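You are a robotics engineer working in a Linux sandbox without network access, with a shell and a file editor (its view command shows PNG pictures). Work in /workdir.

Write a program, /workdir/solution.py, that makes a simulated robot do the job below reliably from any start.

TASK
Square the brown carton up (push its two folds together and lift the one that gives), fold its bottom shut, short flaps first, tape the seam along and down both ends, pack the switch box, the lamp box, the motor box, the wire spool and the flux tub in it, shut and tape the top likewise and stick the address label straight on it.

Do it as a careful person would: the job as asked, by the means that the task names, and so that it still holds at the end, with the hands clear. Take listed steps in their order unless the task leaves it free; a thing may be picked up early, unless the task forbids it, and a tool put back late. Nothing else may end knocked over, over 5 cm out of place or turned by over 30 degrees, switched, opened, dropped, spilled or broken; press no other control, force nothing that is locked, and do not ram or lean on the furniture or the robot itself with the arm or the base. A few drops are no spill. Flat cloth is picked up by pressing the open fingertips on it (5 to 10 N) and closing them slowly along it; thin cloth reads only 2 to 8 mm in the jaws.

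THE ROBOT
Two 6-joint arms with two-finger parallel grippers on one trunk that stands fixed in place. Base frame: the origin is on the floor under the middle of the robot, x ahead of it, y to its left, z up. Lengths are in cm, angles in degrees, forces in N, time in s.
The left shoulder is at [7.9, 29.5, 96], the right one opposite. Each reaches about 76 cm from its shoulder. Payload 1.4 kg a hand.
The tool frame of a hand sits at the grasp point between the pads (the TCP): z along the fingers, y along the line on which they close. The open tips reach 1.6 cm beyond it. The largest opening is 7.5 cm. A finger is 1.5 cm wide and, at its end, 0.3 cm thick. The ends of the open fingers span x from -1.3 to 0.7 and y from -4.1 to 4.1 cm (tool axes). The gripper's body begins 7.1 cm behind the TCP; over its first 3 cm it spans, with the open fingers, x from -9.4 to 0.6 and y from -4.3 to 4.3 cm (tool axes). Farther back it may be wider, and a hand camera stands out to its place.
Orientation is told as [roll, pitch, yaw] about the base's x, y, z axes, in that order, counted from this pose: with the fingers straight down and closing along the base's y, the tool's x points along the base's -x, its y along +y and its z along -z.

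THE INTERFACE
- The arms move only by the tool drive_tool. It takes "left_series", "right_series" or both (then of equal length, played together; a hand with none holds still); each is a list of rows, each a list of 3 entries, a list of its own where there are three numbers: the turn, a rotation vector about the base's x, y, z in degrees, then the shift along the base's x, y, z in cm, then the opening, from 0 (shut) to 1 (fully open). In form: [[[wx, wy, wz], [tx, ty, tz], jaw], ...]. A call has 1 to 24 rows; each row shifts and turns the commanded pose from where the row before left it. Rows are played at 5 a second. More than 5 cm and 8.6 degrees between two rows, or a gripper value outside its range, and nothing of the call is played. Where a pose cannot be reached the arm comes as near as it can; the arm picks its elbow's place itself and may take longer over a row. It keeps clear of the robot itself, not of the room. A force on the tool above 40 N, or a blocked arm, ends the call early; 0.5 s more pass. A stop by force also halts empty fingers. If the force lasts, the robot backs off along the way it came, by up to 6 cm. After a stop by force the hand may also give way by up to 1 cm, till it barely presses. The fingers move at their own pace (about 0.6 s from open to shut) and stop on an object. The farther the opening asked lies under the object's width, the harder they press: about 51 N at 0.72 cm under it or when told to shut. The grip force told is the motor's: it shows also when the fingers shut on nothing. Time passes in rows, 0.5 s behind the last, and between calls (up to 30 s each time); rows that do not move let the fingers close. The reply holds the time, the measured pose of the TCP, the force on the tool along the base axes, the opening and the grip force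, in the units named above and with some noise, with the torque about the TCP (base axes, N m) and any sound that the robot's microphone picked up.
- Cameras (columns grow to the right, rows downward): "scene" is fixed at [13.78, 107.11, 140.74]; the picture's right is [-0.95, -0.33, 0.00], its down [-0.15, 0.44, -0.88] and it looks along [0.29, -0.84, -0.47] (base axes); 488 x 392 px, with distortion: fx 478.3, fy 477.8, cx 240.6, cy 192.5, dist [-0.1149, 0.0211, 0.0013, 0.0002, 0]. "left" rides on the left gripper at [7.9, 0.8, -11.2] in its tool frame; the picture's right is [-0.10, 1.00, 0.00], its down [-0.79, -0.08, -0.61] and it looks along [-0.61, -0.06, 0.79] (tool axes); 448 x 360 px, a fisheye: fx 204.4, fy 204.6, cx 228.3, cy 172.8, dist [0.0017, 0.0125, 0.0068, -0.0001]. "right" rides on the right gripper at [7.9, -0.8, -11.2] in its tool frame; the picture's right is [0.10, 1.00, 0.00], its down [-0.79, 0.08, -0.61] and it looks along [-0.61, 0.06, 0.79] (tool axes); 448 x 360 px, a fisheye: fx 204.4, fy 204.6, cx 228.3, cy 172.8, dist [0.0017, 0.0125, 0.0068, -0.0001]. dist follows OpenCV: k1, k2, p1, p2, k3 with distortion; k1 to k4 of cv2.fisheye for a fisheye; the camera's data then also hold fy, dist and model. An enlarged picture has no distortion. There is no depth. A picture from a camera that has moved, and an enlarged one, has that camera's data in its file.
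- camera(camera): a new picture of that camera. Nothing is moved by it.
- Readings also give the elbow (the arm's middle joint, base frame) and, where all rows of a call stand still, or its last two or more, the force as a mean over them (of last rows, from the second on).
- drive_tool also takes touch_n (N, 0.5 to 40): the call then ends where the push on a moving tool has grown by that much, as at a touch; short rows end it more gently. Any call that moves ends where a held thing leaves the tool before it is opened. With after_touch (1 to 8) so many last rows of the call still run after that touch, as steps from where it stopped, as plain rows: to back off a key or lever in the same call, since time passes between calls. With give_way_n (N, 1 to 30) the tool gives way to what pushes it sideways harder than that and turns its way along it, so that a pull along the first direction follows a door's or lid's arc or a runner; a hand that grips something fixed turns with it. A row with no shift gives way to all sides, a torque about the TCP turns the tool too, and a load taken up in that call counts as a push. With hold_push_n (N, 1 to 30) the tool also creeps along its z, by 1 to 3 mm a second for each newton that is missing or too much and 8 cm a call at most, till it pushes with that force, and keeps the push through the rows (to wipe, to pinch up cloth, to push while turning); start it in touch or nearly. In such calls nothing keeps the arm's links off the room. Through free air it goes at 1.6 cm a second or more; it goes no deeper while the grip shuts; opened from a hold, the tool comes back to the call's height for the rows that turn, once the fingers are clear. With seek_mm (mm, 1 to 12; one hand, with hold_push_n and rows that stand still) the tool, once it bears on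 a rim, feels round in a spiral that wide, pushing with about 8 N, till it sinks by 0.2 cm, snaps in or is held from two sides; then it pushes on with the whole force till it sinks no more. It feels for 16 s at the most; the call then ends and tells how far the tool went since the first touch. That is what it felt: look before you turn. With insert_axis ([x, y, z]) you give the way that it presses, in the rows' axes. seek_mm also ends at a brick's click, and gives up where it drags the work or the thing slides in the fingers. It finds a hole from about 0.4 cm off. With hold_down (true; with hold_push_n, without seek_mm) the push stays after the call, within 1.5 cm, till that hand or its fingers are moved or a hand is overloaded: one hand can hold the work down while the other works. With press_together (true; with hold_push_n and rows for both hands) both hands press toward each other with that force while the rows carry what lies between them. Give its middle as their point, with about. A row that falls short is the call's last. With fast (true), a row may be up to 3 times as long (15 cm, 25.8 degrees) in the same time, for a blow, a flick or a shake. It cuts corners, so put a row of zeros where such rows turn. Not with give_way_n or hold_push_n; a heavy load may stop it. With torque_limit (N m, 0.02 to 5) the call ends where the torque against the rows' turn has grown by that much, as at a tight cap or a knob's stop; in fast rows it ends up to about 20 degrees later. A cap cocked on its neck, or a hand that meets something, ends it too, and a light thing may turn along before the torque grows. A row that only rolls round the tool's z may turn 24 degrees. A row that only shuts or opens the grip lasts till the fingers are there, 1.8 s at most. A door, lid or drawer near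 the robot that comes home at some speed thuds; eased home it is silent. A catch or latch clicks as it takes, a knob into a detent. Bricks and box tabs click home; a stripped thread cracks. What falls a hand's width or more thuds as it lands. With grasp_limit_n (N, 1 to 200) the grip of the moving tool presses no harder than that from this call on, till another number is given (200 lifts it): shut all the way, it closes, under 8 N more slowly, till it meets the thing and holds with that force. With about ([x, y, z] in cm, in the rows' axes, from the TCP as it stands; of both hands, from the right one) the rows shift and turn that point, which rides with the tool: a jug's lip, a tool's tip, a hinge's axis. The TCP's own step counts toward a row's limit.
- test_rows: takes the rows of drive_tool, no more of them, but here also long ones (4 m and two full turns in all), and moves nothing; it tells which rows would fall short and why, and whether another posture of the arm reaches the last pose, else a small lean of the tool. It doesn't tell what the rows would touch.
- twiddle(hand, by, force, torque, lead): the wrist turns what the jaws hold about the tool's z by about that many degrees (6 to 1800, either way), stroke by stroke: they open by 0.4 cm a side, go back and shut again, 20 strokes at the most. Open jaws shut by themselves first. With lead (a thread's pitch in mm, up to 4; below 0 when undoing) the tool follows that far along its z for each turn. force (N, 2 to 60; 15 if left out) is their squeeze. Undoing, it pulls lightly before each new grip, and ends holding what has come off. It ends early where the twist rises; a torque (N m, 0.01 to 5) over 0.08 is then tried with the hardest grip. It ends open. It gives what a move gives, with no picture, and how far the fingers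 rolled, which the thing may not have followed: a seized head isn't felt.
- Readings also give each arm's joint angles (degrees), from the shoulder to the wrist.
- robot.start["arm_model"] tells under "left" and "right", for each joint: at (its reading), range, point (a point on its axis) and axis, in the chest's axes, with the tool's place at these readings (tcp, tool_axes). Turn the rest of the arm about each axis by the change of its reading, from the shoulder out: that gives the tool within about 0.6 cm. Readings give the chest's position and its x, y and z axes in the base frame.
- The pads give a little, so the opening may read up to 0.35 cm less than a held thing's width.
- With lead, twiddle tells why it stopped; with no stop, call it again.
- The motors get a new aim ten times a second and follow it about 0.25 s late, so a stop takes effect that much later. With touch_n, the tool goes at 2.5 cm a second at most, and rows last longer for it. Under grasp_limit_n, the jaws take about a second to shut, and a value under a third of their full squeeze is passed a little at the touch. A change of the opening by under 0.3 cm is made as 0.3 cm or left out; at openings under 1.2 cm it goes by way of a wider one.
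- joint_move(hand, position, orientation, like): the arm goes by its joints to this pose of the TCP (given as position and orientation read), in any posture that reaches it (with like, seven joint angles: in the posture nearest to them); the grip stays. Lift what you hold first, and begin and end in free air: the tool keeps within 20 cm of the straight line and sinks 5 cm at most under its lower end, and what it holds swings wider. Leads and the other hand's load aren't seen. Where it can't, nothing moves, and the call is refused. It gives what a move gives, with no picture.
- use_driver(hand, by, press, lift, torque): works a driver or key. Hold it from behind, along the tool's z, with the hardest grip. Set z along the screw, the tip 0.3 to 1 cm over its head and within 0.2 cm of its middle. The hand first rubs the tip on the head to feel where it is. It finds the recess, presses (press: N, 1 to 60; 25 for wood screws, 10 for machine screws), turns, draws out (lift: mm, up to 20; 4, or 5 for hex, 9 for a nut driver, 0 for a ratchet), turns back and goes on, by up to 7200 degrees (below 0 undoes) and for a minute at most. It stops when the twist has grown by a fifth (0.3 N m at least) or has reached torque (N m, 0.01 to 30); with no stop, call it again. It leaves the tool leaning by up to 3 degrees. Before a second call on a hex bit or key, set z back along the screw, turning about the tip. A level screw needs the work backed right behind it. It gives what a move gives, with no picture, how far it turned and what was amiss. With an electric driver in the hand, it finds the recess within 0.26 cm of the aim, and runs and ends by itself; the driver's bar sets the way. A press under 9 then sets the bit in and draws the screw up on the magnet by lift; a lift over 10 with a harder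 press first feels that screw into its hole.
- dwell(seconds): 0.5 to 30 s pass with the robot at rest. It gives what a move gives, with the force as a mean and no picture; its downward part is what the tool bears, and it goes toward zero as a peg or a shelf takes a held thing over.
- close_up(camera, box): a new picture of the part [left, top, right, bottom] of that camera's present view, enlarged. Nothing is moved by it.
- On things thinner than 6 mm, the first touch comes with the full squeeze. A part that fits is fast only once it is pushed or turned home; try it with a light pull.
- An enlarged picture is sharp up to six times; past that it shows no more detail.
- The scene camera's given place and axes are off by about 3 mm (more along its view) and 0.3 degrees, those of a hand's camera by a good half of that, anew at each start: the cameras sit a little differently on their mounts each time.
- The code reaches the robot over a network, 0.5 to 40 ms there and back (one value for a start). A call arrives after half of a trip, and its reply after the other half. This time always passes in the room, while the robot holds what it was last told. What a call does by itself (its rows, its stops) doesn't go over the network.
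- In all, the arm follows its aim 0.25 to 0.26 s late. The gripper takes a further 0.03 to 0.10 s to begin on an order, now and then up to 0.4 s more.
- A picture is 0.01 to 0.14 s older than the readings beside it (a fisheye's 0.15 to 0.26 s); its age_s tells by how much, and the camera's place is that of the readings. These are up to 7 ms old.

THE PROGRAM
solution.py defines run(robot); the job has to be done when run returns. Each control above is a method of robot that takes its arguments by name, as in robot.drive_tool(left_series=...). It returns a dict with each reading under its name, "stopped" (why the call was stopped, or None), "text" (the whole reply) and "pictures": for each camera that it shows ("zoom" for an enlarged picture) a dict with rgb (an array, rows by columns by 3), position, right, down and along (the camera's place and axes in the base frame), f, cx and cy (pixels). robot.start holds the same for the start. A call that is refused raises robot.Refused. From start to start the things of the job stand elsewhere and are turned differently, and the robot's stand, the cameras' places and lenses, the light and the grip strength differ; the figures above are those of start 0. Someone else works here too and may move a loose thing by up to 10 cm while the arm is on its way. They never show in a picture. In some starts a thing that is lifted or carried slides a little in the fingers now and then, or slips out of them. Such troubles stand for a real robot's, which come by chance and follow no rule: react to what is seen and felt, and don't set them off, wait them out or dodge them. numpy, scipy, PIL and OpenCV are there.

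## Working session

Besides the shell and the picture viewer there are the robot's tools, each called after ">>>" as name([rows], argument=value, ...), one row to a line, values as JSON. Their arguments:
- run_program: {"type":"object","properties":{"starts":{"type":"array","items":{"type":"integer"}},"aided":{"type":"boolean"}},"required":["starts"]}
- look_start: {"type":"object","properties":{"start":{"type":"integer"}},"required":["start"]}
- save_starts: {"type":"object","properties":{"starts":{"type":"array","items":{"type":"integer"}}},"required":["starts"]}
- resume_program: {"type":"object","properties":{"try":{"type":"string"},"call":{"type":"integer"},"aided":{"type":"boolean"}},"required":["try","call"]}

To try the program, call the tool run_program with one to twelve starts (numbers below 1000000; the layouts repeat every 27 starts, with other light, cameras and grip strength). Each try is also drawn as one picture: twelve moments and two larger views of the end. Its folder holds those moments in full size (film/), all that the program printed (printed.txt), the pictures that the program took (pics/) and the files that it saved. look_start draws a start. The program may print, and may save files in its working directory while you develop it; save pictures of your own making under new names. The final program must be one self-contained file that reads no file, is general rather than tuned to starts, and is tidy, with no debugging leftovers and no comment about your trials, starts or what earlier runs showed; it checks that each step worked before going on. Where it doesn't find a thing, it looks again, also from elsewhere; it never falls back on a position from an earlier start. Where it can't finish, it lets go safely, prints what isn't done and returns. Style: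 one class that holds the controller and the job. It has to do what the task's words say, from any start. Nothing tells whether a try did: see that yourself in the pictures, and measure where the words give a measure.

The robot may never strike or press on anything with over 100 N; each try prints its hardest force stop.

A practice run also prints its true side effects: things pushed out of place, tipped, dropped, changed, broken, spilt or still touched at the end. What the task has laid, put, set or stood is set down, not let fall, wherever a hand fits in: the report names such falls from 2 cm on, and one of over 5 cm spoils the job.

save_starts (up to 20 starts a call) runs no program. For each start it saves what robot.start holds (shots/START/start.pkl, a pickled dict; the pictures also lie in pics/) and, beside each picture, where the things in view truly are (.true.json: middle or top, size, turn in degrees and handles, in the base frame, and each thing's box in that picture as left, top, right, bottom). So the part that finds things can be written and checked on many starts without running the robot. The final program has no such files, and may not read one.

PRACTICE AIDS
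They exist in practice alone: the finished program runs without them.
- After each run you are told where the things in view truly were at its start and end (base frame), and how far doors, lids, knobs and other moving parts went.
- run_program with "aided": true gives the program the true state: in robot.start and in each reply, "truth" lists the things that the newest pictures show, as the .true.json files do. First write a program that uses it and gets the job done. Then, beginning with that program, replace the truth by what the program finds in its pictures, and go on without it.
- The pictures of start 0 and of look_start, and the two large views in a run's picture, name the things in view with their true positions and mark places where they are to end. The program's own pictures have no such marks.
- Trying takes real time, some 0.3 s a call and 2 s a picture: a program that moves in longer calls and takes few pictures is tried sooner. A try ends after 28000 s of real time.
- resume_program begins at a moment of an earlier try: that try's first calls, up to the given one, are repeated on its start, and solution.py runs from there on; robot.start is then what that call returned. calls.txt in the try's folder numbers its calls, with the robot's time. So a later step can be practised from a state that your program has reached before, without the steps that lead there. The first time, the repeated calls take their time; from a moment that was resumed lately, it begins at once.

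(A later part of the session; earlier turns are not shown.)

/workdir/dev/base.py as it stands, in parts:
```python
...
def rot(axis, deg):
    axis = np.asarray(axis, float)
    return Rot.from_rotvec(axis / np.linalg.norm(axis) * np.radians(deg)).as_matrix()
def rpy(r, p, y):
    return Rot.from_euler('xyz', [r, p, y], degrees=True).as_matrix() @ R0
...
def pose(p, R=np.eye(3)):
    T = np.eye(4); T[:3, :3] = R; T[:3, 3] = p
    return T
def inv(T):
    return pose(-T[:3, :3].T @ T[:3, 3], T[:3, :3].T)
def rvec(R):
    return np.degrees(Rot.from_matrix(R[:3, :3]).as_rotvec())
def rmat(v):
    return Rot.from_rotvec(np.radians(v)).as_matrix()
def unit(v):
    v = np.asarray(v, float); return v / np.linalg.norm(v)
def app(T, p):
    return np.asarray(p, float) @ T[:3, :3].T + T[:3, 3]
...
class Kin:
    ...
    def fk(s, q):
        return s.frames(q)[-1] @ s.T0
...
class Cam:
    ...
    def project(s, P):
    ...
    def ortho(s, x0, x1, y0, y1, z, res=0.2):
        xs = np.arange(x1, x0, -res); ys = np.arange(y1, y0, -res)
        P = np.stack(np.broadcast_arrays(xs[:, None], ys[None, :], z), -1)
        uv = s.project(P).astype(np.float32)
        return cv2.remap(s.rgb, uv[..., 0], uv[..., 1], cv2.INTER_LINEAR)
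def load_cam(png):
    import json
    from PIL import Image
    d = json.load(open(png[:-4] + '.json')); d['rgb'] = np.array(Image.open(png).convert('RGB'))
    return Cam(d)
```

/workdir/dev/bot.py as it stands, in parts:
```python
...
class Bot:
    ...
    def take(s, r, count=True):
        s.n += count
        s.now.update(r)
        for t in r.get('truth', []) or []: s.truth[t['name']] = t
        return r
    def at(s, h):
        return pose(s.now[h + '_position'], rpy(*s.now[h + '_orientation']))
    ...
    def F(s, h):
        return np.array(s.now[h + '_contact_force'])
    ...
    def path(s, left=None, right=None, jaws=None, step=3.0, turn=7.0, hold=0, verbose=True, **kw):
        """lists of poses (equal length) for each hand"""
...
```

View /workdir/m.png

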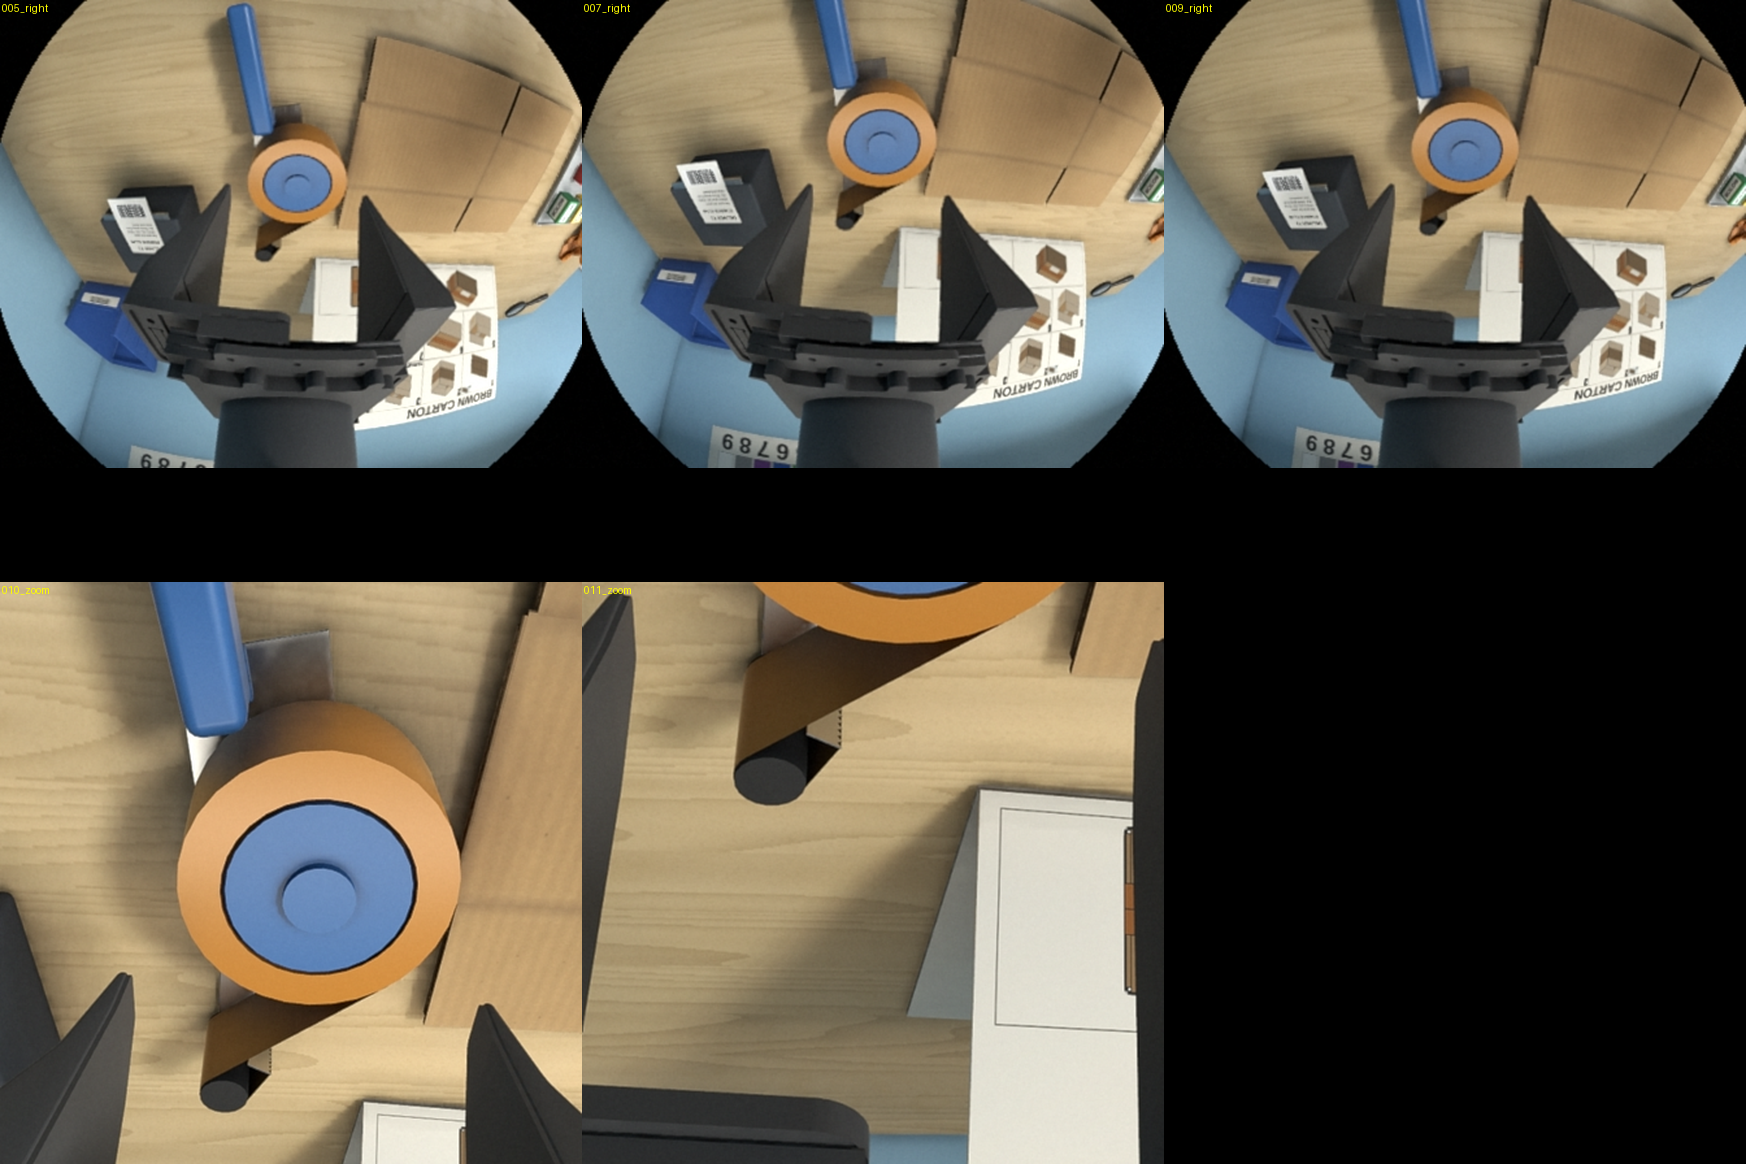

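```bash
cd /workdir; cat > t.py <<'E'
import sys; sys.path.insert(0,'dev')
from bot import *
from PIL import Image
out=[]
for f in ['005_right','009_right','000_right','000_left','000_scene']:
    c=load_cam(f'runs/006_start1/pics/{f}.png')
    o=c.ortho(15,95,-65,65,75.2,0.2).copy()
    def px(p): return (int((65-p[1])/0.2),int((95-p[0])/0.2))
    T=pose([52.3,15.6,0],rot(Z,-91))
    pts=app(T,[[-10.5,-13,0],[25.5,-13,0],[25.5,13,0],[-10.5,13,0]])
    cv2.polylines(o,[np.array([px(p) for p in pts])],True,(255,0,255),1)
    for x in range(20,100,10):
        for y in range(-60,70,10): cv2.circle(o,px((x,y)),1,(255,0,0),-1)
    out.append(o)
out.append(out[0]*0)
Image.fromarray(np.vstack([np.hstack(out[:3]),np.hstack(out[3:])])).save('m.png')
E
python3 t.py
```

```text
(no output)
```

View /workdir/m.png

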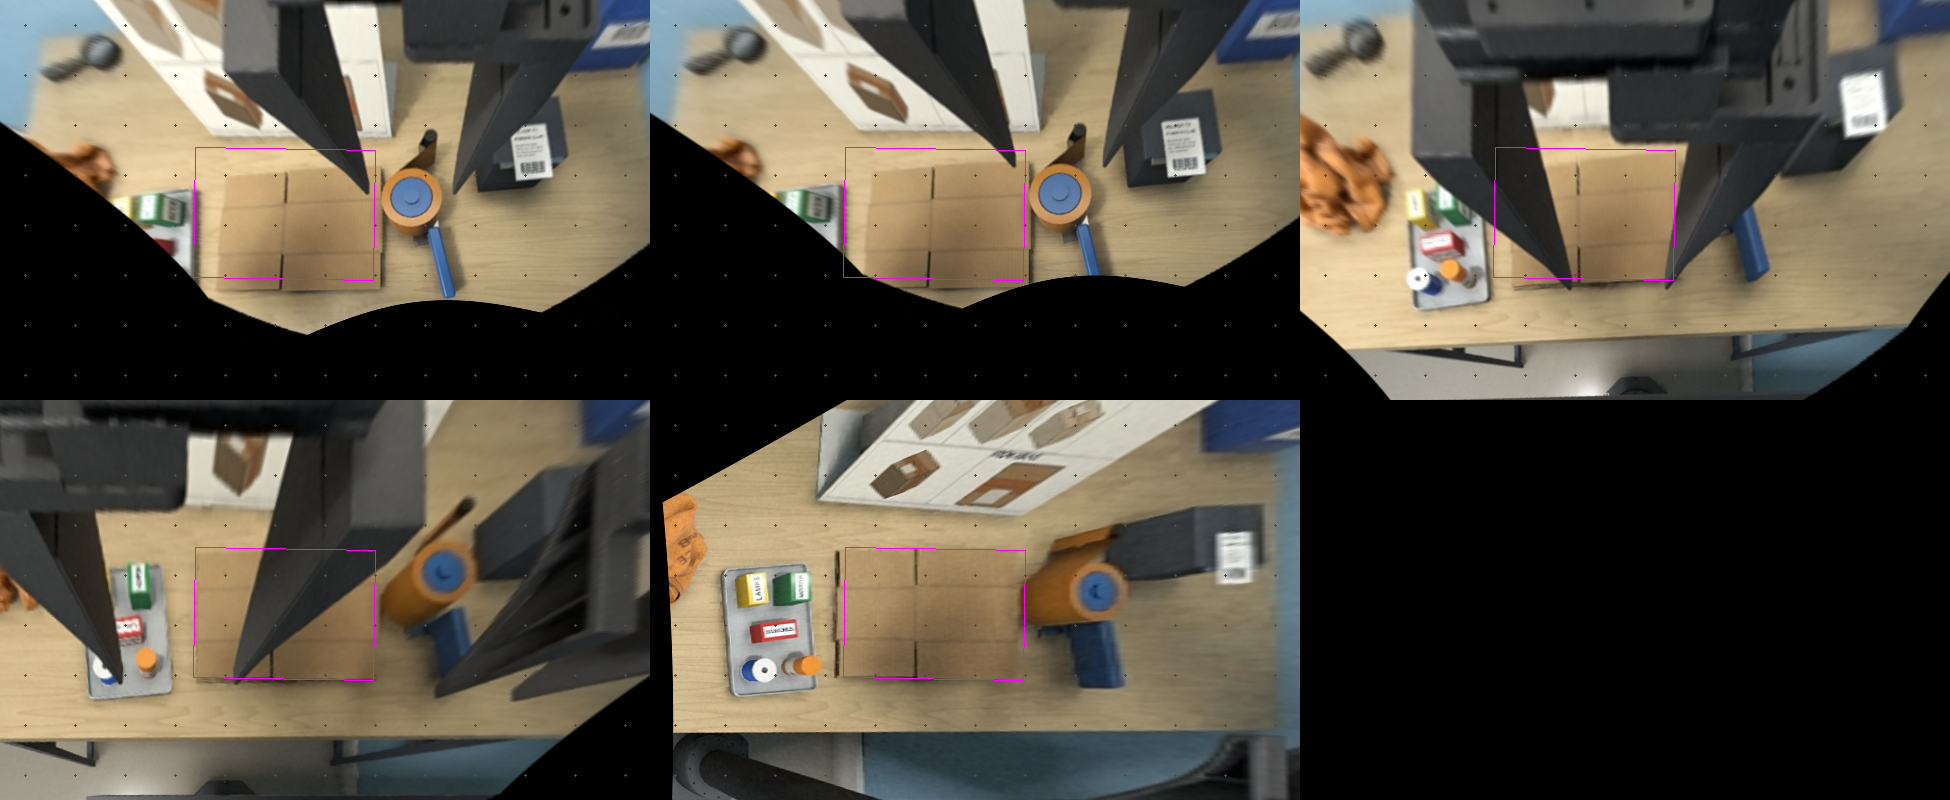

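```bash
cd /workdir; cat >> dev/base.py <<'E'

LIM = np.array([[-148, 173], [-88, 118], [2, 175], [-88, 88], [2, 178], [-118, 118]], float)
L1, L2, L3, BEND = 26.4, 25.22, 7.41, 13.75
WRIST = np.array([-4.4, 0, -16.62])
SIDE = {'left': 1, 'right': -1}
def chain(h, q):
    """points along the arm (shoulder, elbow, wrist pitch, wrist) and the tool pose"""
    sg = SIDE[h]; Rb = rot(Z, -sg * q[0])
    P0 = np.array([6, 30 * sg, 96.0]) + Rb @ [2, 0, 0]
    P1 = P0 + Rb @ rot(Y, q[1]) @ Z * L1
    P2 = P1 + Rb @ rot(Y, q[1] + q[2] - BEND) @ Z * L2
    Rd = Rb @ rot(Y, q[1] + q[2] + q[3])
    P3 = P2 + Rd @ Z * L3
    R = Rd @ rot(X, -sg * (q[4] - 90)) @ rot(Z, -sg * q[5])
    return np.array([P0, P1, P2, P3]), pose(P3 - R @ WRIST, R)
def ik(h, T):
    """joint angles and the margin (deg) to the nearest limit; negative when out of reach"""
    sg = SIDE[h]; R = T[:3, :3]; W = T[:3, 3] + R @ WRIST - [6, 30 * sg, 96.0]
    az = np.arctan2(W[1], W[0]); c, s = np.cos(az), np.sin(az)
    M = np.array([[c, s, 0], [-s, c, 0], [0, 0, 1]]) @ R
    pitch = np.arctan2(M[0, 2], M[2, 2])
    if pitch < -1: pitch += 2 * np.pi
    side = -np.arcsin(np.clip(M[1, 2], -1, 1)); roll = np.arctan2(M[1, 0], M[1, 1])
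    r = np.hypot(W[0], W[1]) - 2 - L3 * np.sin(pitch); z = W[2] - L3 * np.cos(pitch); D = np.hypot(r, z)
    e = np.arccos(np.clip((D * D - L1 * L1 - L2 * L2) / (2 * L1 * L2), -1, 1))
    a2 = np.arctan2(r, z) - np.arctan2(L2 * np.sin(e), L1 + L2 * np.cos(e))
    q = np.degrees([-sg * az, a2, e, 0, -sg * side, -sg * roll]) + [0, 0, BEND, 0, 90, 0]
    q[3] = np.degrees(pitch) - q[1] - q[2]
    return q, min(np.min(q - LIM[:, 0]), np.min(LIM[:, 1] - q), 4 * (L1 + L2 - D))
E
cat > t.py <<'E'
import sys; sys.path.insert(0,'dev')
from bot import *
rng=np.random.default_rng(0)
for h in H:
    k=Kin(pickle.load(open('/workdir/shots/0/start.pkl', 'rb'))['arm_model'][h])
    for i in range(4):
        q=np.array([0,30,70,30,90,0])+rng.uniform(-1,1,6)*[60,30,30,50,70,110]
        A=k.fk(q);B=chain(h,q)[1]
        print(h,(A[:3,3]-B[:3,3]),rvec(A[:3,:3]@B[:3,:3].T),ik(h,B)[0]-q)
E
python3 t.py
```

```text
left [-0.01  0.01  0.  ] [-0.01  0.01  0.  ] [-0. -0.  0. -0.  0.  0.]
left [0.01 0.   0.02] [0.   0.   0.01] [ 0. -0.  0.  0.  0.  0.]
left [-0.01  0.01  0.01] [-0.  0.  0.] [ 0.  0. -0.  0.  0. -0.]
left [-0.01 -0.    0.01] [-0.01  0.    0.  ] [-0.  0. -0.  0. -0.  0.]
right [0.01 0.   0.  ] [-0. -0.  0.] [ 0.  0. -0.  0.  0.  0.]
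right [0. 0. 0.] [-0. -0. -0.] [ 0. -0.  0. -0.  0.  0.]
right [ 0.  0. -0.] [-0. -0.  0.] [ 0.  0. -0.  0.  0.  0.]
right [0.   0.01 0.01] [-0. -0.  0.] [ 0. -0.  0. -0.  0.  0.]
```

```bash
cd /workdir; cat >> dev/bot.py <<'E'
    def joint_way(s, h, T):
        a = ik(h, s.cmd[h])[0]; b, m = ik(h, T)
        assert m > 0, (h, b, m)
        n = int(np.abs(b - a).max() / 4) + 1
        return [chain(h, a + (b - a) * (i + 1) / n)[1] for i in range(n)]
    def swing(s, h, T, **kw):
        return s.path(**{h: s.joint_way(h, T)}, step=4.5, turn=8, **kw)
E
cat > solution.py <<'E'
import sys; sys.path.insert(0,'/workdir/dev')
from bot import *
def run(robot):
    b=Bot(robot); log=[]
    b.swing('left',pose([25,45,100],rpy(0,0,20)),verbose=False)
    rng=np.random.default_rng(1)
    for h in ('right','left'):
        sg=SIDE[h]; k=0
        while k<26:
            p=[rng.uniform(28,56),rng.uniform(-35,15) if h=='right' else rng.uniform(-5,48),rng.uniform(86,102)]
            T=pose(p,rpy(rng.uniform(-30,30),rng.uniform(-45,5),rng.uniform(-80,80)-sg*25))
            if ik(h,T)[1]<4: continue
            way=b.joint_way(h,T)
            if min(w[2,3] for w in way)<84: continue
            k+=1
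            b.swing(h,T,hold=2,verbose=False)
            r=b.take(robot.camera(camera=h)); log.append((h,b.q(h),b.at(h),b.cmd[h],r['pictures'][h],b.F(h)))
        b.swing(h,pose([25,sg*45,100],rpy(0,0,20*sg)),verbose=False)
    r=b.take(robot.camera(camera='scene'))
    pickle.dump((log,r['pictures']['scene'],b.truth),open('cal.pkl','wb'))
E
```

```text
(no output)
```

>>> run_program(starts=[1,12], aided=true)

```text
start 1: the program ran to its end; ended at 244 s after 119 calls; force stops 0; side effects: none; picture: runs/007_start1/film.png
truly, at the start (base frame, cm): brown carton middle [52.3, 15.6, 74.2], turned -91.0 degrees; switch box middle [48.6, 40.3, 75.6], turned -82.0 degrees; brown carton inside top [47.3, 15.6, 81.8], turned -91.0 degrees; lamp box middle [56.7, 44.7, 75.7], turned 7.0 degrees; motor box middle [56.8, 37.1, 76.1], turned 2.0 degrees; wire spool middle [40.8, 43.7, 75.8], turned 95.0 degrees; flux tub middle [41.6, 35.7, 76.3], turned -85.0 degrees; address label middle [60.3, -36.1, 81.5], turned -87.0 degrees; brown carton back bottom flap middle [42.8, 0.7, 75.1], turned to 0.0 degrees (shut 90.0, open 0.0); brown carton front bottom flap middle [42.9, 15.7, 74.2], turned to 0.0 degrees (shut 90.0, open 0.0); brown carton left bottom flap middle [43.3, 18.7, 74.8], turned to 0.0 degrees (shut 90.0, open 0.0); brown carton back wall middle [52.1, 0.6, 75.1], turned to 178.0 degrees (shut 90.0, open 0.0); brown carton left wall middle [52.3, 18.6, 74.8], turned to 2.0 degrees (shut 90.0, open 0.0); order tray middle [49.1, 40.3, 74.6], turned -85.0 degrees; blue tape gun middle [51.7, -18.1, 76.9], turned 11.0 degrees; brown carton back top flap middle [61.5, 0.5, 75.1], turned to 0.0 degrees (shut 90.0, open 0.0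)
truly, at the end (base frame, cm): brown carton middle [52.3, 15.6, 74.2], turned -91.0 degrees; switch box middle [48.6, 40.3, 75.6], turned -82.0 degrees; brown carton inside top [47.3, 15.6, 81.8], turned -91.0 degrees; lamp box middle [56.7, 44.7, 75.7], turned 7.0 degrees; motor box middle [56.8, 37.1, 76.1], turned 2.0 degrees; wire spool middle [40.8, 43.7, 75.8], turned 95.0 degrees; flux tub middle [41.6, 35.7, 76.3], turned -85.0 degrees; address label middle [60.3, -36.1, 81.5], turned -87.0 degrees; order tray middle [49.1, 40.3, 74.6], turned -85.0 degrees; brown carton left bottom flap middle [43.3, 18.7, 74.8], turned to 0.0 degrees (shut 90.0, open 0.0); brown carton front bottom flap middle [42.9, 15.7, 74.2], turned to 0.0 degrees (shut 90.0, open 0.0)
truly, parts that move: brown carton back bottom flap turns from 90 (shut) to 0 (open) degrees: 0 at the start, 0 to 0 on the way, 0 at the end; brown carton front bottom flap turns from 90 (shut) to 0 (open) degrees: 0 at the start, 0 to 0 on the way, 0 at the end; brown carton left bottom flap turns from 90 (shut) to 0 (open) degrees: 0 at the start, 0 to 0 on the way, 0 at the end; brown carton back wall turns from 90 (shut) to 0 (open) degrees: 178 at the start, 178 to 178 on the way, 178 at the end; brown carton left wall turns from 90 (shut) to 0 (open) degrees: 2 at the start, 2 to 2 on the way, 2 at the end; brown carton back top flap turns from 90 (shut) to 0 (open) degrees: 0 at the start, 0 to 0 on the way, 0 at the end; brown carton left top flap turns from 90 (shut) to 0 (open) degrees: 0 at the start, 0 to 0 on the way, 0 at the end; brown carton front top flap turns from 90 (shut) to 0 (open) degrees: 0 at the start, 0 to 0 on the way, 0 at the end

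start 12: the program ran to its end; ended at 241 s after 119 calls; force stops 0; side effects: none; picture: runs/007_start12/film.png
truly, at the start (base frame, cm): brown carton middle [48.1, 15.9, 74.2], turned -91.0 degrees; switch box middle [49.5, 40.5, 75.6], turned -87.0 degrees; brown carton inside top [43.2, 15.9, 81.8], turned -91.0 degrees; lamp box middle [58.0, 44.3, 75.7], turned 2.0 degrees; motor box middle [57.5, 36.7, 76.1], turned -3.0 degrees; wire spool middle [42.0, 44.5, 75.8], turned 90.0 degrees; flux tub middle [42.2, 36.5, 76.3], turned -90.0 degrees; address label middle [57.8, -33.7, 81.5], turned -87.0 degrees; brown carton back bottom flap middle [38.5, 1.0, 75.1], turned to 0.0 degrees (shut 90.0, open 0.0); brown carton front bottom flap middle [38.8, 16.0, 74.2], turned to 0.0 degrees (shut 90.0, open 0.0); brown carton back wall middle [47.9, 0.9, 75.1], turned to 178.0 degrees (shut 90.0, open 0.0); brown carton left bottom flap middle [39.2, 19.0, 74.8], turned to 0.0 degrees (shut 90.0, open 0.0); order tray middle [50.0, 40.5, 74.6], turned -90.0 degrees; brown carton left wall middle [48.2, 18.9, 74.8], turned to 2.0 degrees (shut 90.0, open 0.0); blue tape gun middle [48.9, -16.9, 76.9], turned 1.0 degrees; brown carton back top flap middle [57.3, 0.7, 75.1], turned to 0.0 degrees (shut 90.0, open 0.0)
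truly, at the end (base frame, cm): brown carton middle [48.1, 15.9, 74.2], turned -91.0 degrees; switch box middle [49.5, 40.5, 75.6], turned -87.0 degrees; brown carton inside top [43.2, 15.9, 81.8], turned -91.0 degrees; lamp box middle [58.0, 44.3, 75.7], turned 2.0 degrees; motor box middle [57.5, 36.7, 76.1], turned -3.0 degrees; wire spool middle [42.0, 44.5, 75.8], turned 90.0 degrees; flux tub middle [42.2, 36.5, 76.3], turned -90.0 degrees; address label middle [57.8, -33.7, 81.5], turned -87.0 degrees; order tray middle [50.0, 40.5, 74.6], turned -90.0 degrees; brown carton left bottom flap middle [39.2, 19.0, 74.8], turned to 0.0 degrees (shut 90.0, open 0.0); brown carton front bottom flap middle [38.8, 16.0, 74.2], turned to 0.0 degrees (shut 90.0, open 0.0); brown carton left wall middle [48.2, 18.9, 74.8], turned to 2.0 degrees (shut 90.0, open 0.0); label feeder middle [61.6, -33.5, 77.7], turned -87.0 degrees
truly, parts that move: brown carton back bottom flap turns from 90 (shut) to 0 (open) degrees: 0 at the start, 0 to 0 on the way, 0 at the end; brown carton front bottom flap turns from 90 (shut) to 0 (open) degrees: 0 at the start, 0 to 0 on the way, 0 at the end; brown carton back wall turns from 90 (shut) to 0 (open) degrees: 178 at the start, 178 to 178 on the way, 178 at the end; brown carton left bottom flap turns from 90 (shut) to 0 (open) degrees: 0 at the start, 0 to 0 on the way, 0 at the end; brown carton left wall turns from 90 (shut) to 0 (open) degrees: 2 at the start, 2 to 2 on the way, 2 at the end; brown carton back top flap turns from 90 (shut) to 0 (open) degrees: 0 at the start, 0 to 0 on the way, 0 at the end; brown carton left top flap turns from 90 (shut) to 0 (open) degrees: 0 at the start, 0 to 0 on the way, 0 at the end;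 brown carton front top flap turns from 90 (shut) to 0 (open) degrees: 0 at the start, 0 to 0 on the way, 0 at the end
```

```bash
cd /workdir; ls -l --time-style=full-iso runs/007_start1/ runs/007_start12 | cut -c24-; cat > t.py <<'E'
import sys; sys.path.insert(0,'dev')
from bot import *
from PIL import Image
log,sc,truth=pickle.load(open('runs/007_start1/cal.pkl','rb'))
out=[]
for i in [0,1,2,30,31,None]:
    c=Cam(log[i][4] if i is not None else sc)
    o=c.ortho(22,82,-45,55,74.0,0.16)
    g=np.log(cv2.cvtColor(o,cv2.COLOR_RGB2GRAY).astype(np.float32)+5)
    g=cv2.GaussianBlur(g,(0,0),1)-cv2.GaussianBlur(g,(0,0),5)
    out.append(np.clip(128+g*2000,0,255).astype(np.uint8))
Image.fromarray(np.vstack([np.hstack(out[:3]),np.hstack(out[3:])])).save('m.png')
E
python3 t.py
```

```text
t 25787252 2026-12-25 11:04:51.898255380 +0000 cal.pkl
t     2362 1970-01-01 00:00:00.000000000 +0000 calls.txt
t     4096 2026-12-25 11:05:08.538254633 +0000 film
t  1216853 1970-01-01 00:00:00.000000000 +0000 film.png
t     4096 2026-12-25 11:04:51.858020821 +0000 pics
t        0 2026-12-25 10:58:34.651986402 +0000 printed.txt
t      966 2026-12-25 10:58:34.133278756 +0000 solution.py



t 25787388 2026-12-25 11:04:48.274255543 +0000 cal.pkl
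t     2362 1970-01-01 00:00:00.000000000 +0000 calls.txt
t     4096 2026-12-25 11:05:05.786254756 +0000 film
t  1222749 1970-01-01 00:00:00.000000000 +0000 film.png
t     4096 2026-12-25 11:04:48.233602416 +0000 pics
t        0 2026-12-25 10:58:35.302272293 +0000 printed.txt
t      966 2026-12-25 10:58:34.810047767 +0000 solution.py
```

View /workdir/m.png

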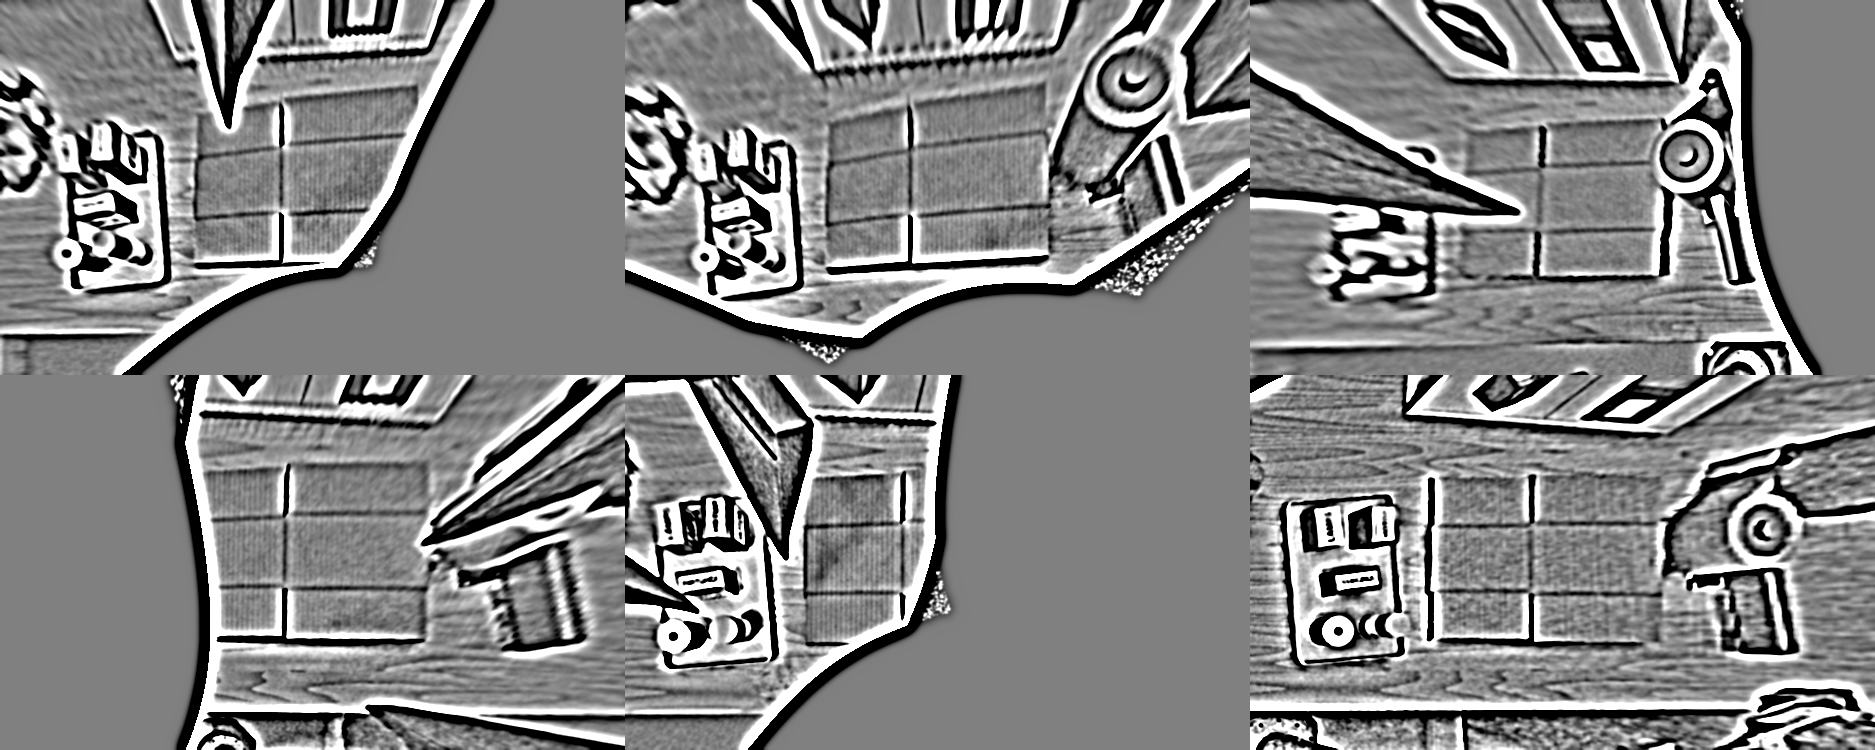

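```bash
cd /workdir; cat > dev/sfm.py <<'E'
import sys; sys.path.insert(0,'/workdir/dev')
from bot import *
from scipy.optimize import least_squares
from scipy import sparse
def feats(c,mask):
    res=0.14;x0,x1,y0,y1=22,90,-60,62
    xs=np.arange(x1,x0,-res);ys=np.arange(y1,y0,-res)
    P=np.stack(np.broadcast_arrays(xs[:,None],ys[None,:],75.0),-1)
    uv=c.project(P).astype(np.float32)
    g=np.log(cv2.cvtColor(c.rgb,cv2.COLOR_RGB2GRAY).astype(np.float32)+8)
    o=cv2.remap(g,uv[...,0],uv[...,1],cv2.INTER_CUBIC,borderMode=cv2.BORDER_REPLICATE)
    m=cv2.remap(mask,uv[...,0],uv[...,1],cv2.INTER_NEAREST)
    m[np.linalg.norm(P-c.T[:3,3],axis=-1)>(60 if c.model=='fisheye' else 999)]=0
    hp=o-cv2.GaussianBlur(o,(0,0),12)
    im=np.clip(128+200*np.sign(hp)*np.abs(hp)**0.7,0,255).astype(np.uint8)
    sift=cv2.SIFT_create(1500,contrastThreshold=0.015,edgeThreshold=8)
    k=sift.detect(im,cv2.erode(m,np.ones((9,9),np.uint8)))
    seen={}
    for p in k:
        p.angle=0
        if p.size<25: seen[(round(p.pt[0]),round(p.pt[1]))]=p
    k,d=sift.compute(im,list(seen.values()))
    if not k: return np.zeros((0,3)),np.zeros((0,3)),np.zeros((0,128),np.float32)
    pt=np.array([p.pt for p in k]); W=np.c_[x1-pt[:,1]*res,y1-pt[:,0]*res,np.full(len(pt),75.0)]
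    b=app(inv(c.T),W); b/=np.linalg.norm(b,axis=1,keepdims=True)
    d=np.sqrt(d/d.sum(1,keepdims=True))
    return b,W,d
def load(run):
    log,sc,truth=pickle.load(open(run+'/cal.pkl','rb'))
    masks={}
    for h in H:
        st=np.array([cv2.cvtColor(l[4]['rgb'],cv2.COLOR_RGB2GRAY) for l in log if l[0]==h])
        m=(np.percentile(st,80,axis=0)>95).astype(np.uint8)*255
        masks[h]=cv2.erode(m,np.ones((7,7),np.uint8))
    cams=[Cam(l[4]) for l in log]+[Cam(sc)]
    F=[feats(c,masks[l[0]]) for c,l in zip(cams,log)]+[feats(cams[-1],np.full((392,488),255,np.uint8))]
    M=[]
    for i in range(len(F)):
        for j in range(i):
            if len(F[i][0])<5 or len(F[j][0])<5: continue
            D=2-2*F[i][2]@F[j][2].T
            D[np.linalg.norm(F[i][1][:,None]-F[j][1][None],axis=-1)>12]=2
            a=D.argmin(1); s=np.sort(D,1)
            ok=(s[:,0]<0.6*s[:,1])&(s[:,0]<0.2)&(D.argmin(0)[a]==np.arange(len(a)))
            M+=[(i,k,j,a[k]) for k in np.nonzero(ok)[0]]
    return log,cams,F,np.array(M),truth,masks
if __name__=='__main__':
    for run in sys.argv[1:]:
        r=load(run); print([len(f[0]) for f in r[2]],len(r[3])); pickle.dump(r[2:],open(run+'/feat.pkl','wb'))
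E
time python3 dev/sfm.py runs/007_start1 runs/007_start12
cat > t.py <<'E'
import sys; sys.path.insert(0,'/workdir/dev')
from sfm import *
for run in ['runs/007_start1','runs/007_start12']:
    log,sc,truth=pickle.load(open(run+'/cal.pkl','rb')); F,M,_,masks=pickle.load(open(run+'/feat.pkl','rb'))
    cams=[Cam(l[4]) for l in log]+[Cam(sc)]
    bi=np.array([F[i][0][k] for i,k,j,l in M]); bj=np.array([F[j][0][l] for i,k,j,l in M])
    def epi(Ts,sel=slice(None)):
        Ts=np.array(Ts); I,J=M[sel,0],M[sel,2]
        a=np.einsum('nij,nj->ni',Ts[I,:3,:3],bi[sel]); b=np.einsum('nij,nj->ni',Ts[J,:3,:3],bj[sel]); t=Ts[J,:3,3]-Ts[I,:3,3]
        na=np.cross(t,b); nb=np.cross(t,a)
        return np.degrees((a*na).sum(1)/np.sqrt((na**2).sum(1)+(nb**2).sum(1)))
    mount=[inv(l[2])@c.T for l,c in zip(log,cams)]
    def model(x):
        Ts=[]
        for l,m in zip(log,mount):
            o=x[:6] if l[0]=='left' else x[6:12]
            q=ik(l[0],l[2])[0]
            Ts.append(chain(l[0],q+o)[1]@m)
        return Ts+[cams[-1].T]
    x=np.zeros(12)
    for sc_ in (2,1,.4,.2):
        r=least_squares(lambda x:np.r_[epi(model(x)),x*0.02],x,loss='cauchy',f_scale=sc_,diff_step=None,x_scale=1.0); x=r.x
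        e=np.abs(epi(model(x))); print(sc_,x,np.percentile(e,[25,50,75,90]))
    pickle.dump(x,open(run+'/x0.pkl','wb'))
E
time python3 t.py
```

```text
[1019, 1001, 837, 757, 749, 882, 688, 874, 800, 1124, 1087, 752, 946, 796, 893, 1098, 807, 791, 969, 651, 1009, 1001, 651, 849, 1036, 722, 763, 996, 866, 914, 908, 858, 1023, 1028, 880, 685, 851, 829, 864, 923, 929, 904, 876, 545, 1014, 755, 946, 993, 667, 834, 791, 855, 1241] 33062
[936, 978, 791, 748, 698, 873, 627, 848, 799, 1062, 1077, 677, 941, 724, 861, 1073, 814, 740, 968, 601, 974, 972, 613, 858, 1047, 856, 690, 947, 811, 996, 929, 847, 877, 1017, 905, 705, 839, 824, 877, 922, 961, 953, 892, 606, 995, 727, 995, 972, 659, 868, 823, 836, 1277] 31137
2 [-1.32  0.35  0.23  0.46  1.16  0.5   1.11  0.94 -0.98 -2.53 -1.33  1.43] [0.09 0.21 0.48 2.62]
1 [-1.3   0.45  0.14  0.52  1.15  0.46  1.12  0.95 -0.87 -2.66 -1.3   1.44] [0.09 0.21 0.48 2.63]
0.4 [-1.31  0.55  0.17  0.46  1.14  0.45  1.14  1.   -0.71 -2.85 -1.28  1.44] [0.09 0.21 0.48 2.63]
0.2 [-1.32  0.61  0.23  0.39  1.14  0.45  1.16  1.03 -0.57 -3.02 -1.26  1.45] [0.09 0.21 0.48 2.63]
2 [-1.36  0.59 -0.67  2.06  1.55 -1.18  0.41  0.69 -1.16 -0.09 -1.8   0.57] [0.12 0.28 0.63 2.91]
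1 [-1.34  0.77 -1.02  2.34  1.54 -1.23  0.4   0.69 -1.14 -0.15 -1.77  0.58] [0.12 0.27 0.63 2.91]
0.4 [-1.35  0.88 -1.32  2.59  1.53 -1.29  0.36  0.67 -1.16 -0.12 -1.75  0.57] [0.12 0.27 0.63 2.91]
0.2 [-1.34  0.96 -1.53  2.74  1.52 -1.34  0.31  0.65 -1.18 -0.1  -1.75  0.57] [0.12 0.27 0.64 2.92]
real	2m8.516s
user	3m44.963s
sys	0m4.564s

real	0m13.124s
user	0m16.581s
sys	0m0.457s
```

```bash
cd /workdir; cat > t.py <<'E'
import sys; sys.path.insert(0,'/workdir/dev')
from sfm import *
def torques(h,q):
    P,T=chain(h,q); sg=SIDE[h]; n=rot(Z,-sg*q[0])@Y
    ms=[((P[0]+P[1])/2,1.2),((P[1]+P[2])/2,1.0),((P[2]+P[3])/2,.45),(app(T,[-4,0,-11]),1.1)]
    t=np.zeros(6)
    for j in (1,2,3): t[j]=sum(np.cross(p-P[j-1],[0,0,-m*.098])@n for p,m in ms[j-1:])
    a5=-sg*np.cross(n,unit(P[3]-P[2])); t[4]=np.cross(ms[3][0]-P[3],[0,0,-1.1*.098])@a5
    t[5]=np.cross(T[:3,0]*1.5,[0,0,-1.1*.098])@(-sg*T[:3,2])
    return t
for run in ['runs/007_start1','runs/007_start12']:
    log,sc,truth=pickle.load(open(run+'/cal.pkl','rb')); F,M,_,masks=pickle.load(open(run+'/feat.pkl','rb'))
    cams=[Cam(l[4]) for l in log]+[Cam(sc)]
    bi=np.array([F[i][0][k] for i,k,j,l in M]); bj=np.array([F[j][0][l] for i,k,j,l in M])
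    def epi(Ts,sel=slice(None)):
        Ts=np.array(Ts); I,J=M[sel,0],M[sel,2]
        a=np.einsum('nij,nj->ni',Ts[I,:3,:3],bi[sel]); b=np.einsum('nij,nj->ni',Ts[J,:3,:3],bj[sel]); t=Ts[J,:3,3]-Ts[I,:3,3]
        na=np.cross(t,b); nb=np.cross(t,a)
        return np.degrees((a*na).sum(1)/np.sqrt((na**2).sum(1)+(nb**2).sum(1)))
    mount=[inv(l[2])@c.T for l,c in zip(log,cams)]
    Q=[ik(l[0],l[2])[0] for l in log]; TQ=[torques(l[0],q) for l,q in zip(log,Q)]
    DIR=[np.sign(Q[i]-Q[i-1]) if i%26 else np.zeros(6) for i in range(len(Q))]
    def model(x):
        Ts=[]
        for i,(l,m) in enumerate(zip(log,mount)):
            k=0 if l[0]=='left' else 6
            o=x[k:k+6]+x[12:18]*TQ[i]+x[18:24]*np.tanh(TQ[i]/.05)+x[24:30]*DIR[i]
            e=x[30+k:36+k]
            Ts.append(chain(l[0],Q[i]+o)[1]@m@pose(e[:3],rmat(e[3:])))
        return Ts+[cams[-1].T@pose(x[42:45],rmat(x[45:48]))]
    x=np.r_[pickle.load(open(run+'/x0.pkl','rb')),np.zeros(36)]
    sel=np.abs(epi(model(x)))<1
    w=np.r_[[.02]*12,[.05]*6,[.1]*12,[1]*12,[.5]*6]
    r=least_squares(lambda x:np.r_[epi(model(x),sel),x*w],x,loss='cauchy',f_scale=.15,max_nfev=25); x=r.x
    e=np.abs(epi(model(x))); print(x.reshape(-1,6),np.percentile(e,[25,50,75,90]))
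    print(np.ptp(TQ,axis=0),np.mean(TQ,0))
    pickle.dump(model(x),open(run+'/T1.pkl','wb'))
    for i in (0,5,10,30,35,40): 
        A=model(x)[i]@inv(mount[i]); B=log[i][2]; print('tcp err',A[:3,3]-B[:3,3],rvec(A[:3,:3]@B[:3,:3].T))
E
time python3 t.py
```

```text
[[-1.39 -0.09  0.46  0.68  1.03  0.34]
 [ 1.52 -0.04 -0.14 -2.87 -1.12  1.64]
 [ 0.    0.05 -0.05  0.36  0.42  2.31]
 [-0.   -0.01  0.02  0.09  0.07 -0.12]
 [-0.1   0.01  0.01  0.   -0.02  0.  ]
 [-0.09 -0.03  0.06 -0.41 -0.04  0.  ]
 [ 0.07 -0.    0.01 -0.15 -0.05 -0.09]
 [ 1.62  0.37 -1.13  0.03 -0.79 -1.45]] [0.05 0.13 0.39 2.61]
[0.   8.6  1.59 1.62 0.73 0.14] [0.   7.19 5.39 0.49 0.02 0.01]
tcp err [-0.76  1.98  0.4 ] [ 2.7  -0.31  0.88]
tcp err [-0.49  1.64  0.33] [ 2.32 -0.24  0.51]
tcp err [0.95 1.91 0.06] [ 2.73 -2.83  0.9 ]
tcp err [-0.06  1.12 -0.34] [0.99 0.81 2.18]
tcp err [-0.24  0.92 -0.29] [0.89 0.84 2.12]
tcp err [ 0.37  1.15 -0.08] [ 1.56 -0.06  1.75]
[[-0.57 -0.3   0.16  1.23  1.66 -0.84]
 [ 0.71 -0.31 -0.48 -0.72 -1.54  0.79]
 [-0.    0.06  0.06  0.22  0.35 -0.83]
 [ 0.   -0.02 -0.01  0.09  0.1   0.12]
 [-0.11 -0.   -0.   -0.01 -0.01 -0.  ]
 [ 0.23 -0.06 -0.08 -0.11  0.27  0.02]
 [ 0.09 -0.01  0.02 -0.11 -0.1  -0.08]
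 [ 1.54  0.05 -0.07 -0.29 -0.35 -1.59]] [0.05 0.13 0.44 2.89]
[0.   8.58 1.6  1.62 0.73 0.14] [0.   7.18 5.39 0.49 0.02 0.01]
tcp err [-0.78  0.91 -0.03] [1.1  0.95 0.91]
tcp err [-0.62  0.69  0.16] [1.14 0.93 0.48]
tcp err [ 0.21  1.09 -0.23] [ 1.96 -0.43  0.81]
tcp err [ 0.03  1.28 -0.32] [2.36 0.37 1.06]
tcp err [-0.87  1.12 -0.57] [2.18 1.71 0.84]
tcp err [-0.41  1.33 -0.09] [2.81 0.71 0.35]
real	0m22.352s
user	0m26.328s
sys	0m0.592s
```

```bash
cd /workdir; cat >> dev/base.py <<'E'
def torques(h, q):
    P, T = chain(h, q); sg = SIDE[h]; n = rot(Z, -sg * q[0]) @ Y
    ms = [((P[0] + P[1]) / 2, 1.2), ((P[1] + P[2]) / 2, 1.0), ((P[2] + P[3]) / 2, .45), (app(T, [-4, 0, -11]), 1.1)]
    t = np.zeros(6)
    for j in (1, 2, 3): t[j] = sum(np.cross(p - P[j - 1], [0, 0, -m * .098]) @ n for p, m in ms[j - 1:])
    a5 = -sg * np.cross(n, unit(P[3] - P[2])); t[4] = np.cross(ms[3][0] - P[3], [0, 0, -1.1 * .098]) @ a5
    return t
E
cat > t.py <<'E'
import sys; sys.path.insert(0,'/workdir/dev')
from sfm import *
from PIL import Image
outs=[]
for run in ['runs/007_start1','runs/007_start12']:
    log,sc,truth=pickle.load(open(run+'/cal.pkl','rb')); F,M,_,masks=pickle.load(open(run+'/feat.pkl','rb'))
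    cams=[Cam(l[4]) for l in log]+[Cam(sc)]
    bi=np.array([F[i][0][k] for i,k,j,l in M]); bj=np.array([F[j][0][l] for i,k,j,l in M])
    def geo(Ts,sel):
        Ts=np.array(Ts); I,J=M[sel,0],M[sel,2]
        return np.einsum('nij,nj->ni',Ts[I,:3,:3],bi[sel]),np.einsum('nij,nj->ni',Ts[J,:3,:3],bj[sel]),Ts[I,:3,3],Ts[J,:3,3]
    def epi(Ts,sel=slice(None)):
        a,b,p,q=geo(Ts,sel); t=q-p
        na=np.cross(t,b); nb=np.cross(t,a)
        return np.degrees((a*na).sum(1)/np.sqrt((na**2).sum(1)+(nb**2).sum(1)))
    def tri(Ts,sel=slice(None)):
        a,b,p,q=geo(Ts,sel); n=np.cross(a,b); s=(np.cross(q-p,b)*n).sum(1)/(n*n).sum(1)
        return p+a*s[:,None],np.linalg.norm(n,axis=1)
    mount=[inv(l[2])@c.T for l,c in zip(log,cams)]
    Q=[ik(l[0],l[2])[0] for l in log]; TQ=[torques(l[0],q) for l,q in zip(log,Q)]
    DIR=[np.sign(Q[i]-Q[i-1]) if i%26 else np.zeros(6) for i in range(len(Q))]
    def model(x):
        Ts=[]
        for i,(l,m) in enumerate(zip(log,mount)):
            k=0 if l[0]=='left' else 6
            o=x[k:k+6]+x[12:18]*TQ[i]+x[18:24]*np.tanh(TQ[i]/.05)+x[24:30]*DIR[i]
            e=x[30+k:36+k]
            Ts.append(chain(l[0],Q[i]+o)[1]@m@pose(e[:3],rmat(e[3:])))
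        return Ts+[cams[-1].T@pose(x[42:45],rmat(x[45:48]))]
    x=np.r_[pickle.load(open(run+'/x0.pkl','rb')),np.zeros(36)]
    sel=np.abs(epi(model(x)))<1
    w=np.r_[[.5]*12,[1]*6,[3]*12,[6]*12,[5]*6]
    def rob(e,s): return np.sign(e)*np.sqrt(np.log1p((e/s)**2))
    r=least_squares(lambda x:np.r_[.2*rob(epi(model(x),sel),.15),x*w],x,max_nfev=25); x=r.x
    for it in range(2):
        P,par=tri(model(x)); good=(np.abs(epi(model(x)))<.3)&(par>.3)
        tb=good&(np.abs(P[:,2]-74)<.8)&(P[:,0]>31)&(P[:,0]<34.5+4*(run[-2:]=='t1'))&(P[:,1]<28)|good&(np.abs(P[:,2]-74)<.8)&(P[:,0]>31)&(P[:,0]<50)&(P[:,1]<-28)
        print(tb.sum(),np.percentile(P[tb,2],[10,25,50,75,90]))
        r=least_squares(lambda x:np.r_[.2*rob(epi(model(x),sel),.15),.3*rob(tri(model(x),tb)[0][:,2]-74,.15),x*w],x,max_nfev=25); x=r.x
    e=np.abs(epi(model(x))); print(x.reshape(-1,6),np.percentile(e,[25,50,75,90]))
    pickle.dump((x,model(x)),open(run+'/T1.pkl','wb'))
    for i in (2,1,30):
        c=Cam(log[i][4],model(x)[i]); o=c.ortho(30,75,-25,40,75.2,0.1).copy()
        def px(p): return (int((40-p[1])/0.1),int((75-p[0])/0.1))
        t=truth['brown carton'];T=pose(t['centre'],rot(Z,t['yaw']))
        cv2.polylines(o,[np.array([px(p) for p in app(T,[[-10.5,-13,0],[25.5,-13,0],[25.5,13,0],[-10.5,13,0]])])],True,(255,0,255),1)
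        outs.append(o)
Image.fromarray(np.vstack([np.hstack(outs[:3]),np.hstack(outs[3:])])).save('m.png')
E
time python3 t.py
```

```text
1739 [73.67 73.83 73.94 74.05 74.2 ]
1742 [73.74 73.89 74.   74.1  74.24]
[[-1.36 -0.14  0.47  0.75  1.04  0.35]
 [ 1.52 -0.1  -0.21 -2.66 -1.14  1.6 ]
 [ 0.    0.05 -0.06  0.32  0.19  0.  ]
 [-0.   -0.01  0.01  0.07  0.09  0.  ]
 [-0.1   0.01  0.01  0.   -0.01  0.  ]
 [-0.09  0.08  0.01 -0.32 -0.03 -0.  ]
 [ 0.07  0.06 -0.03 -0.11 -0.08 -0.07]
 [ 0.17  0.07 -0.   -0.06  0.19 -0.18]] [0.05 0.13 0.4  2.61]
399 [73.76 73.97 74.08 74.22 74.42]
409 [73.7  73.9  74.01 74.14 74.38]
[[-0.57 -0.3   0.23  1.24  1.66 -0.73]
 [ 0.7  -0.31 -0.44 -0.67 -1.55  0.79]
 [-0.    0.06  0.04  0.25  0.32 -0.  ]
 [-0.   -0.02 -0.01  0.09  0.1   0.  ]
 [-0.11  0.   -0.   -0.01 -0.01 -0.01]
 [ 0.26 -0.03 -0.07 -0.07  0.2   0.09]
 [ 0.07  0.02  0.03 -0.07 -0.08 -0.07]
 [ 0.18  0.2   0.01 -0.36  0.29 -0.2 ]] [0.05 0.13 0.44 2.88]
real	0m56.699s
user	1m7.443s
sys	0m0.696s
```

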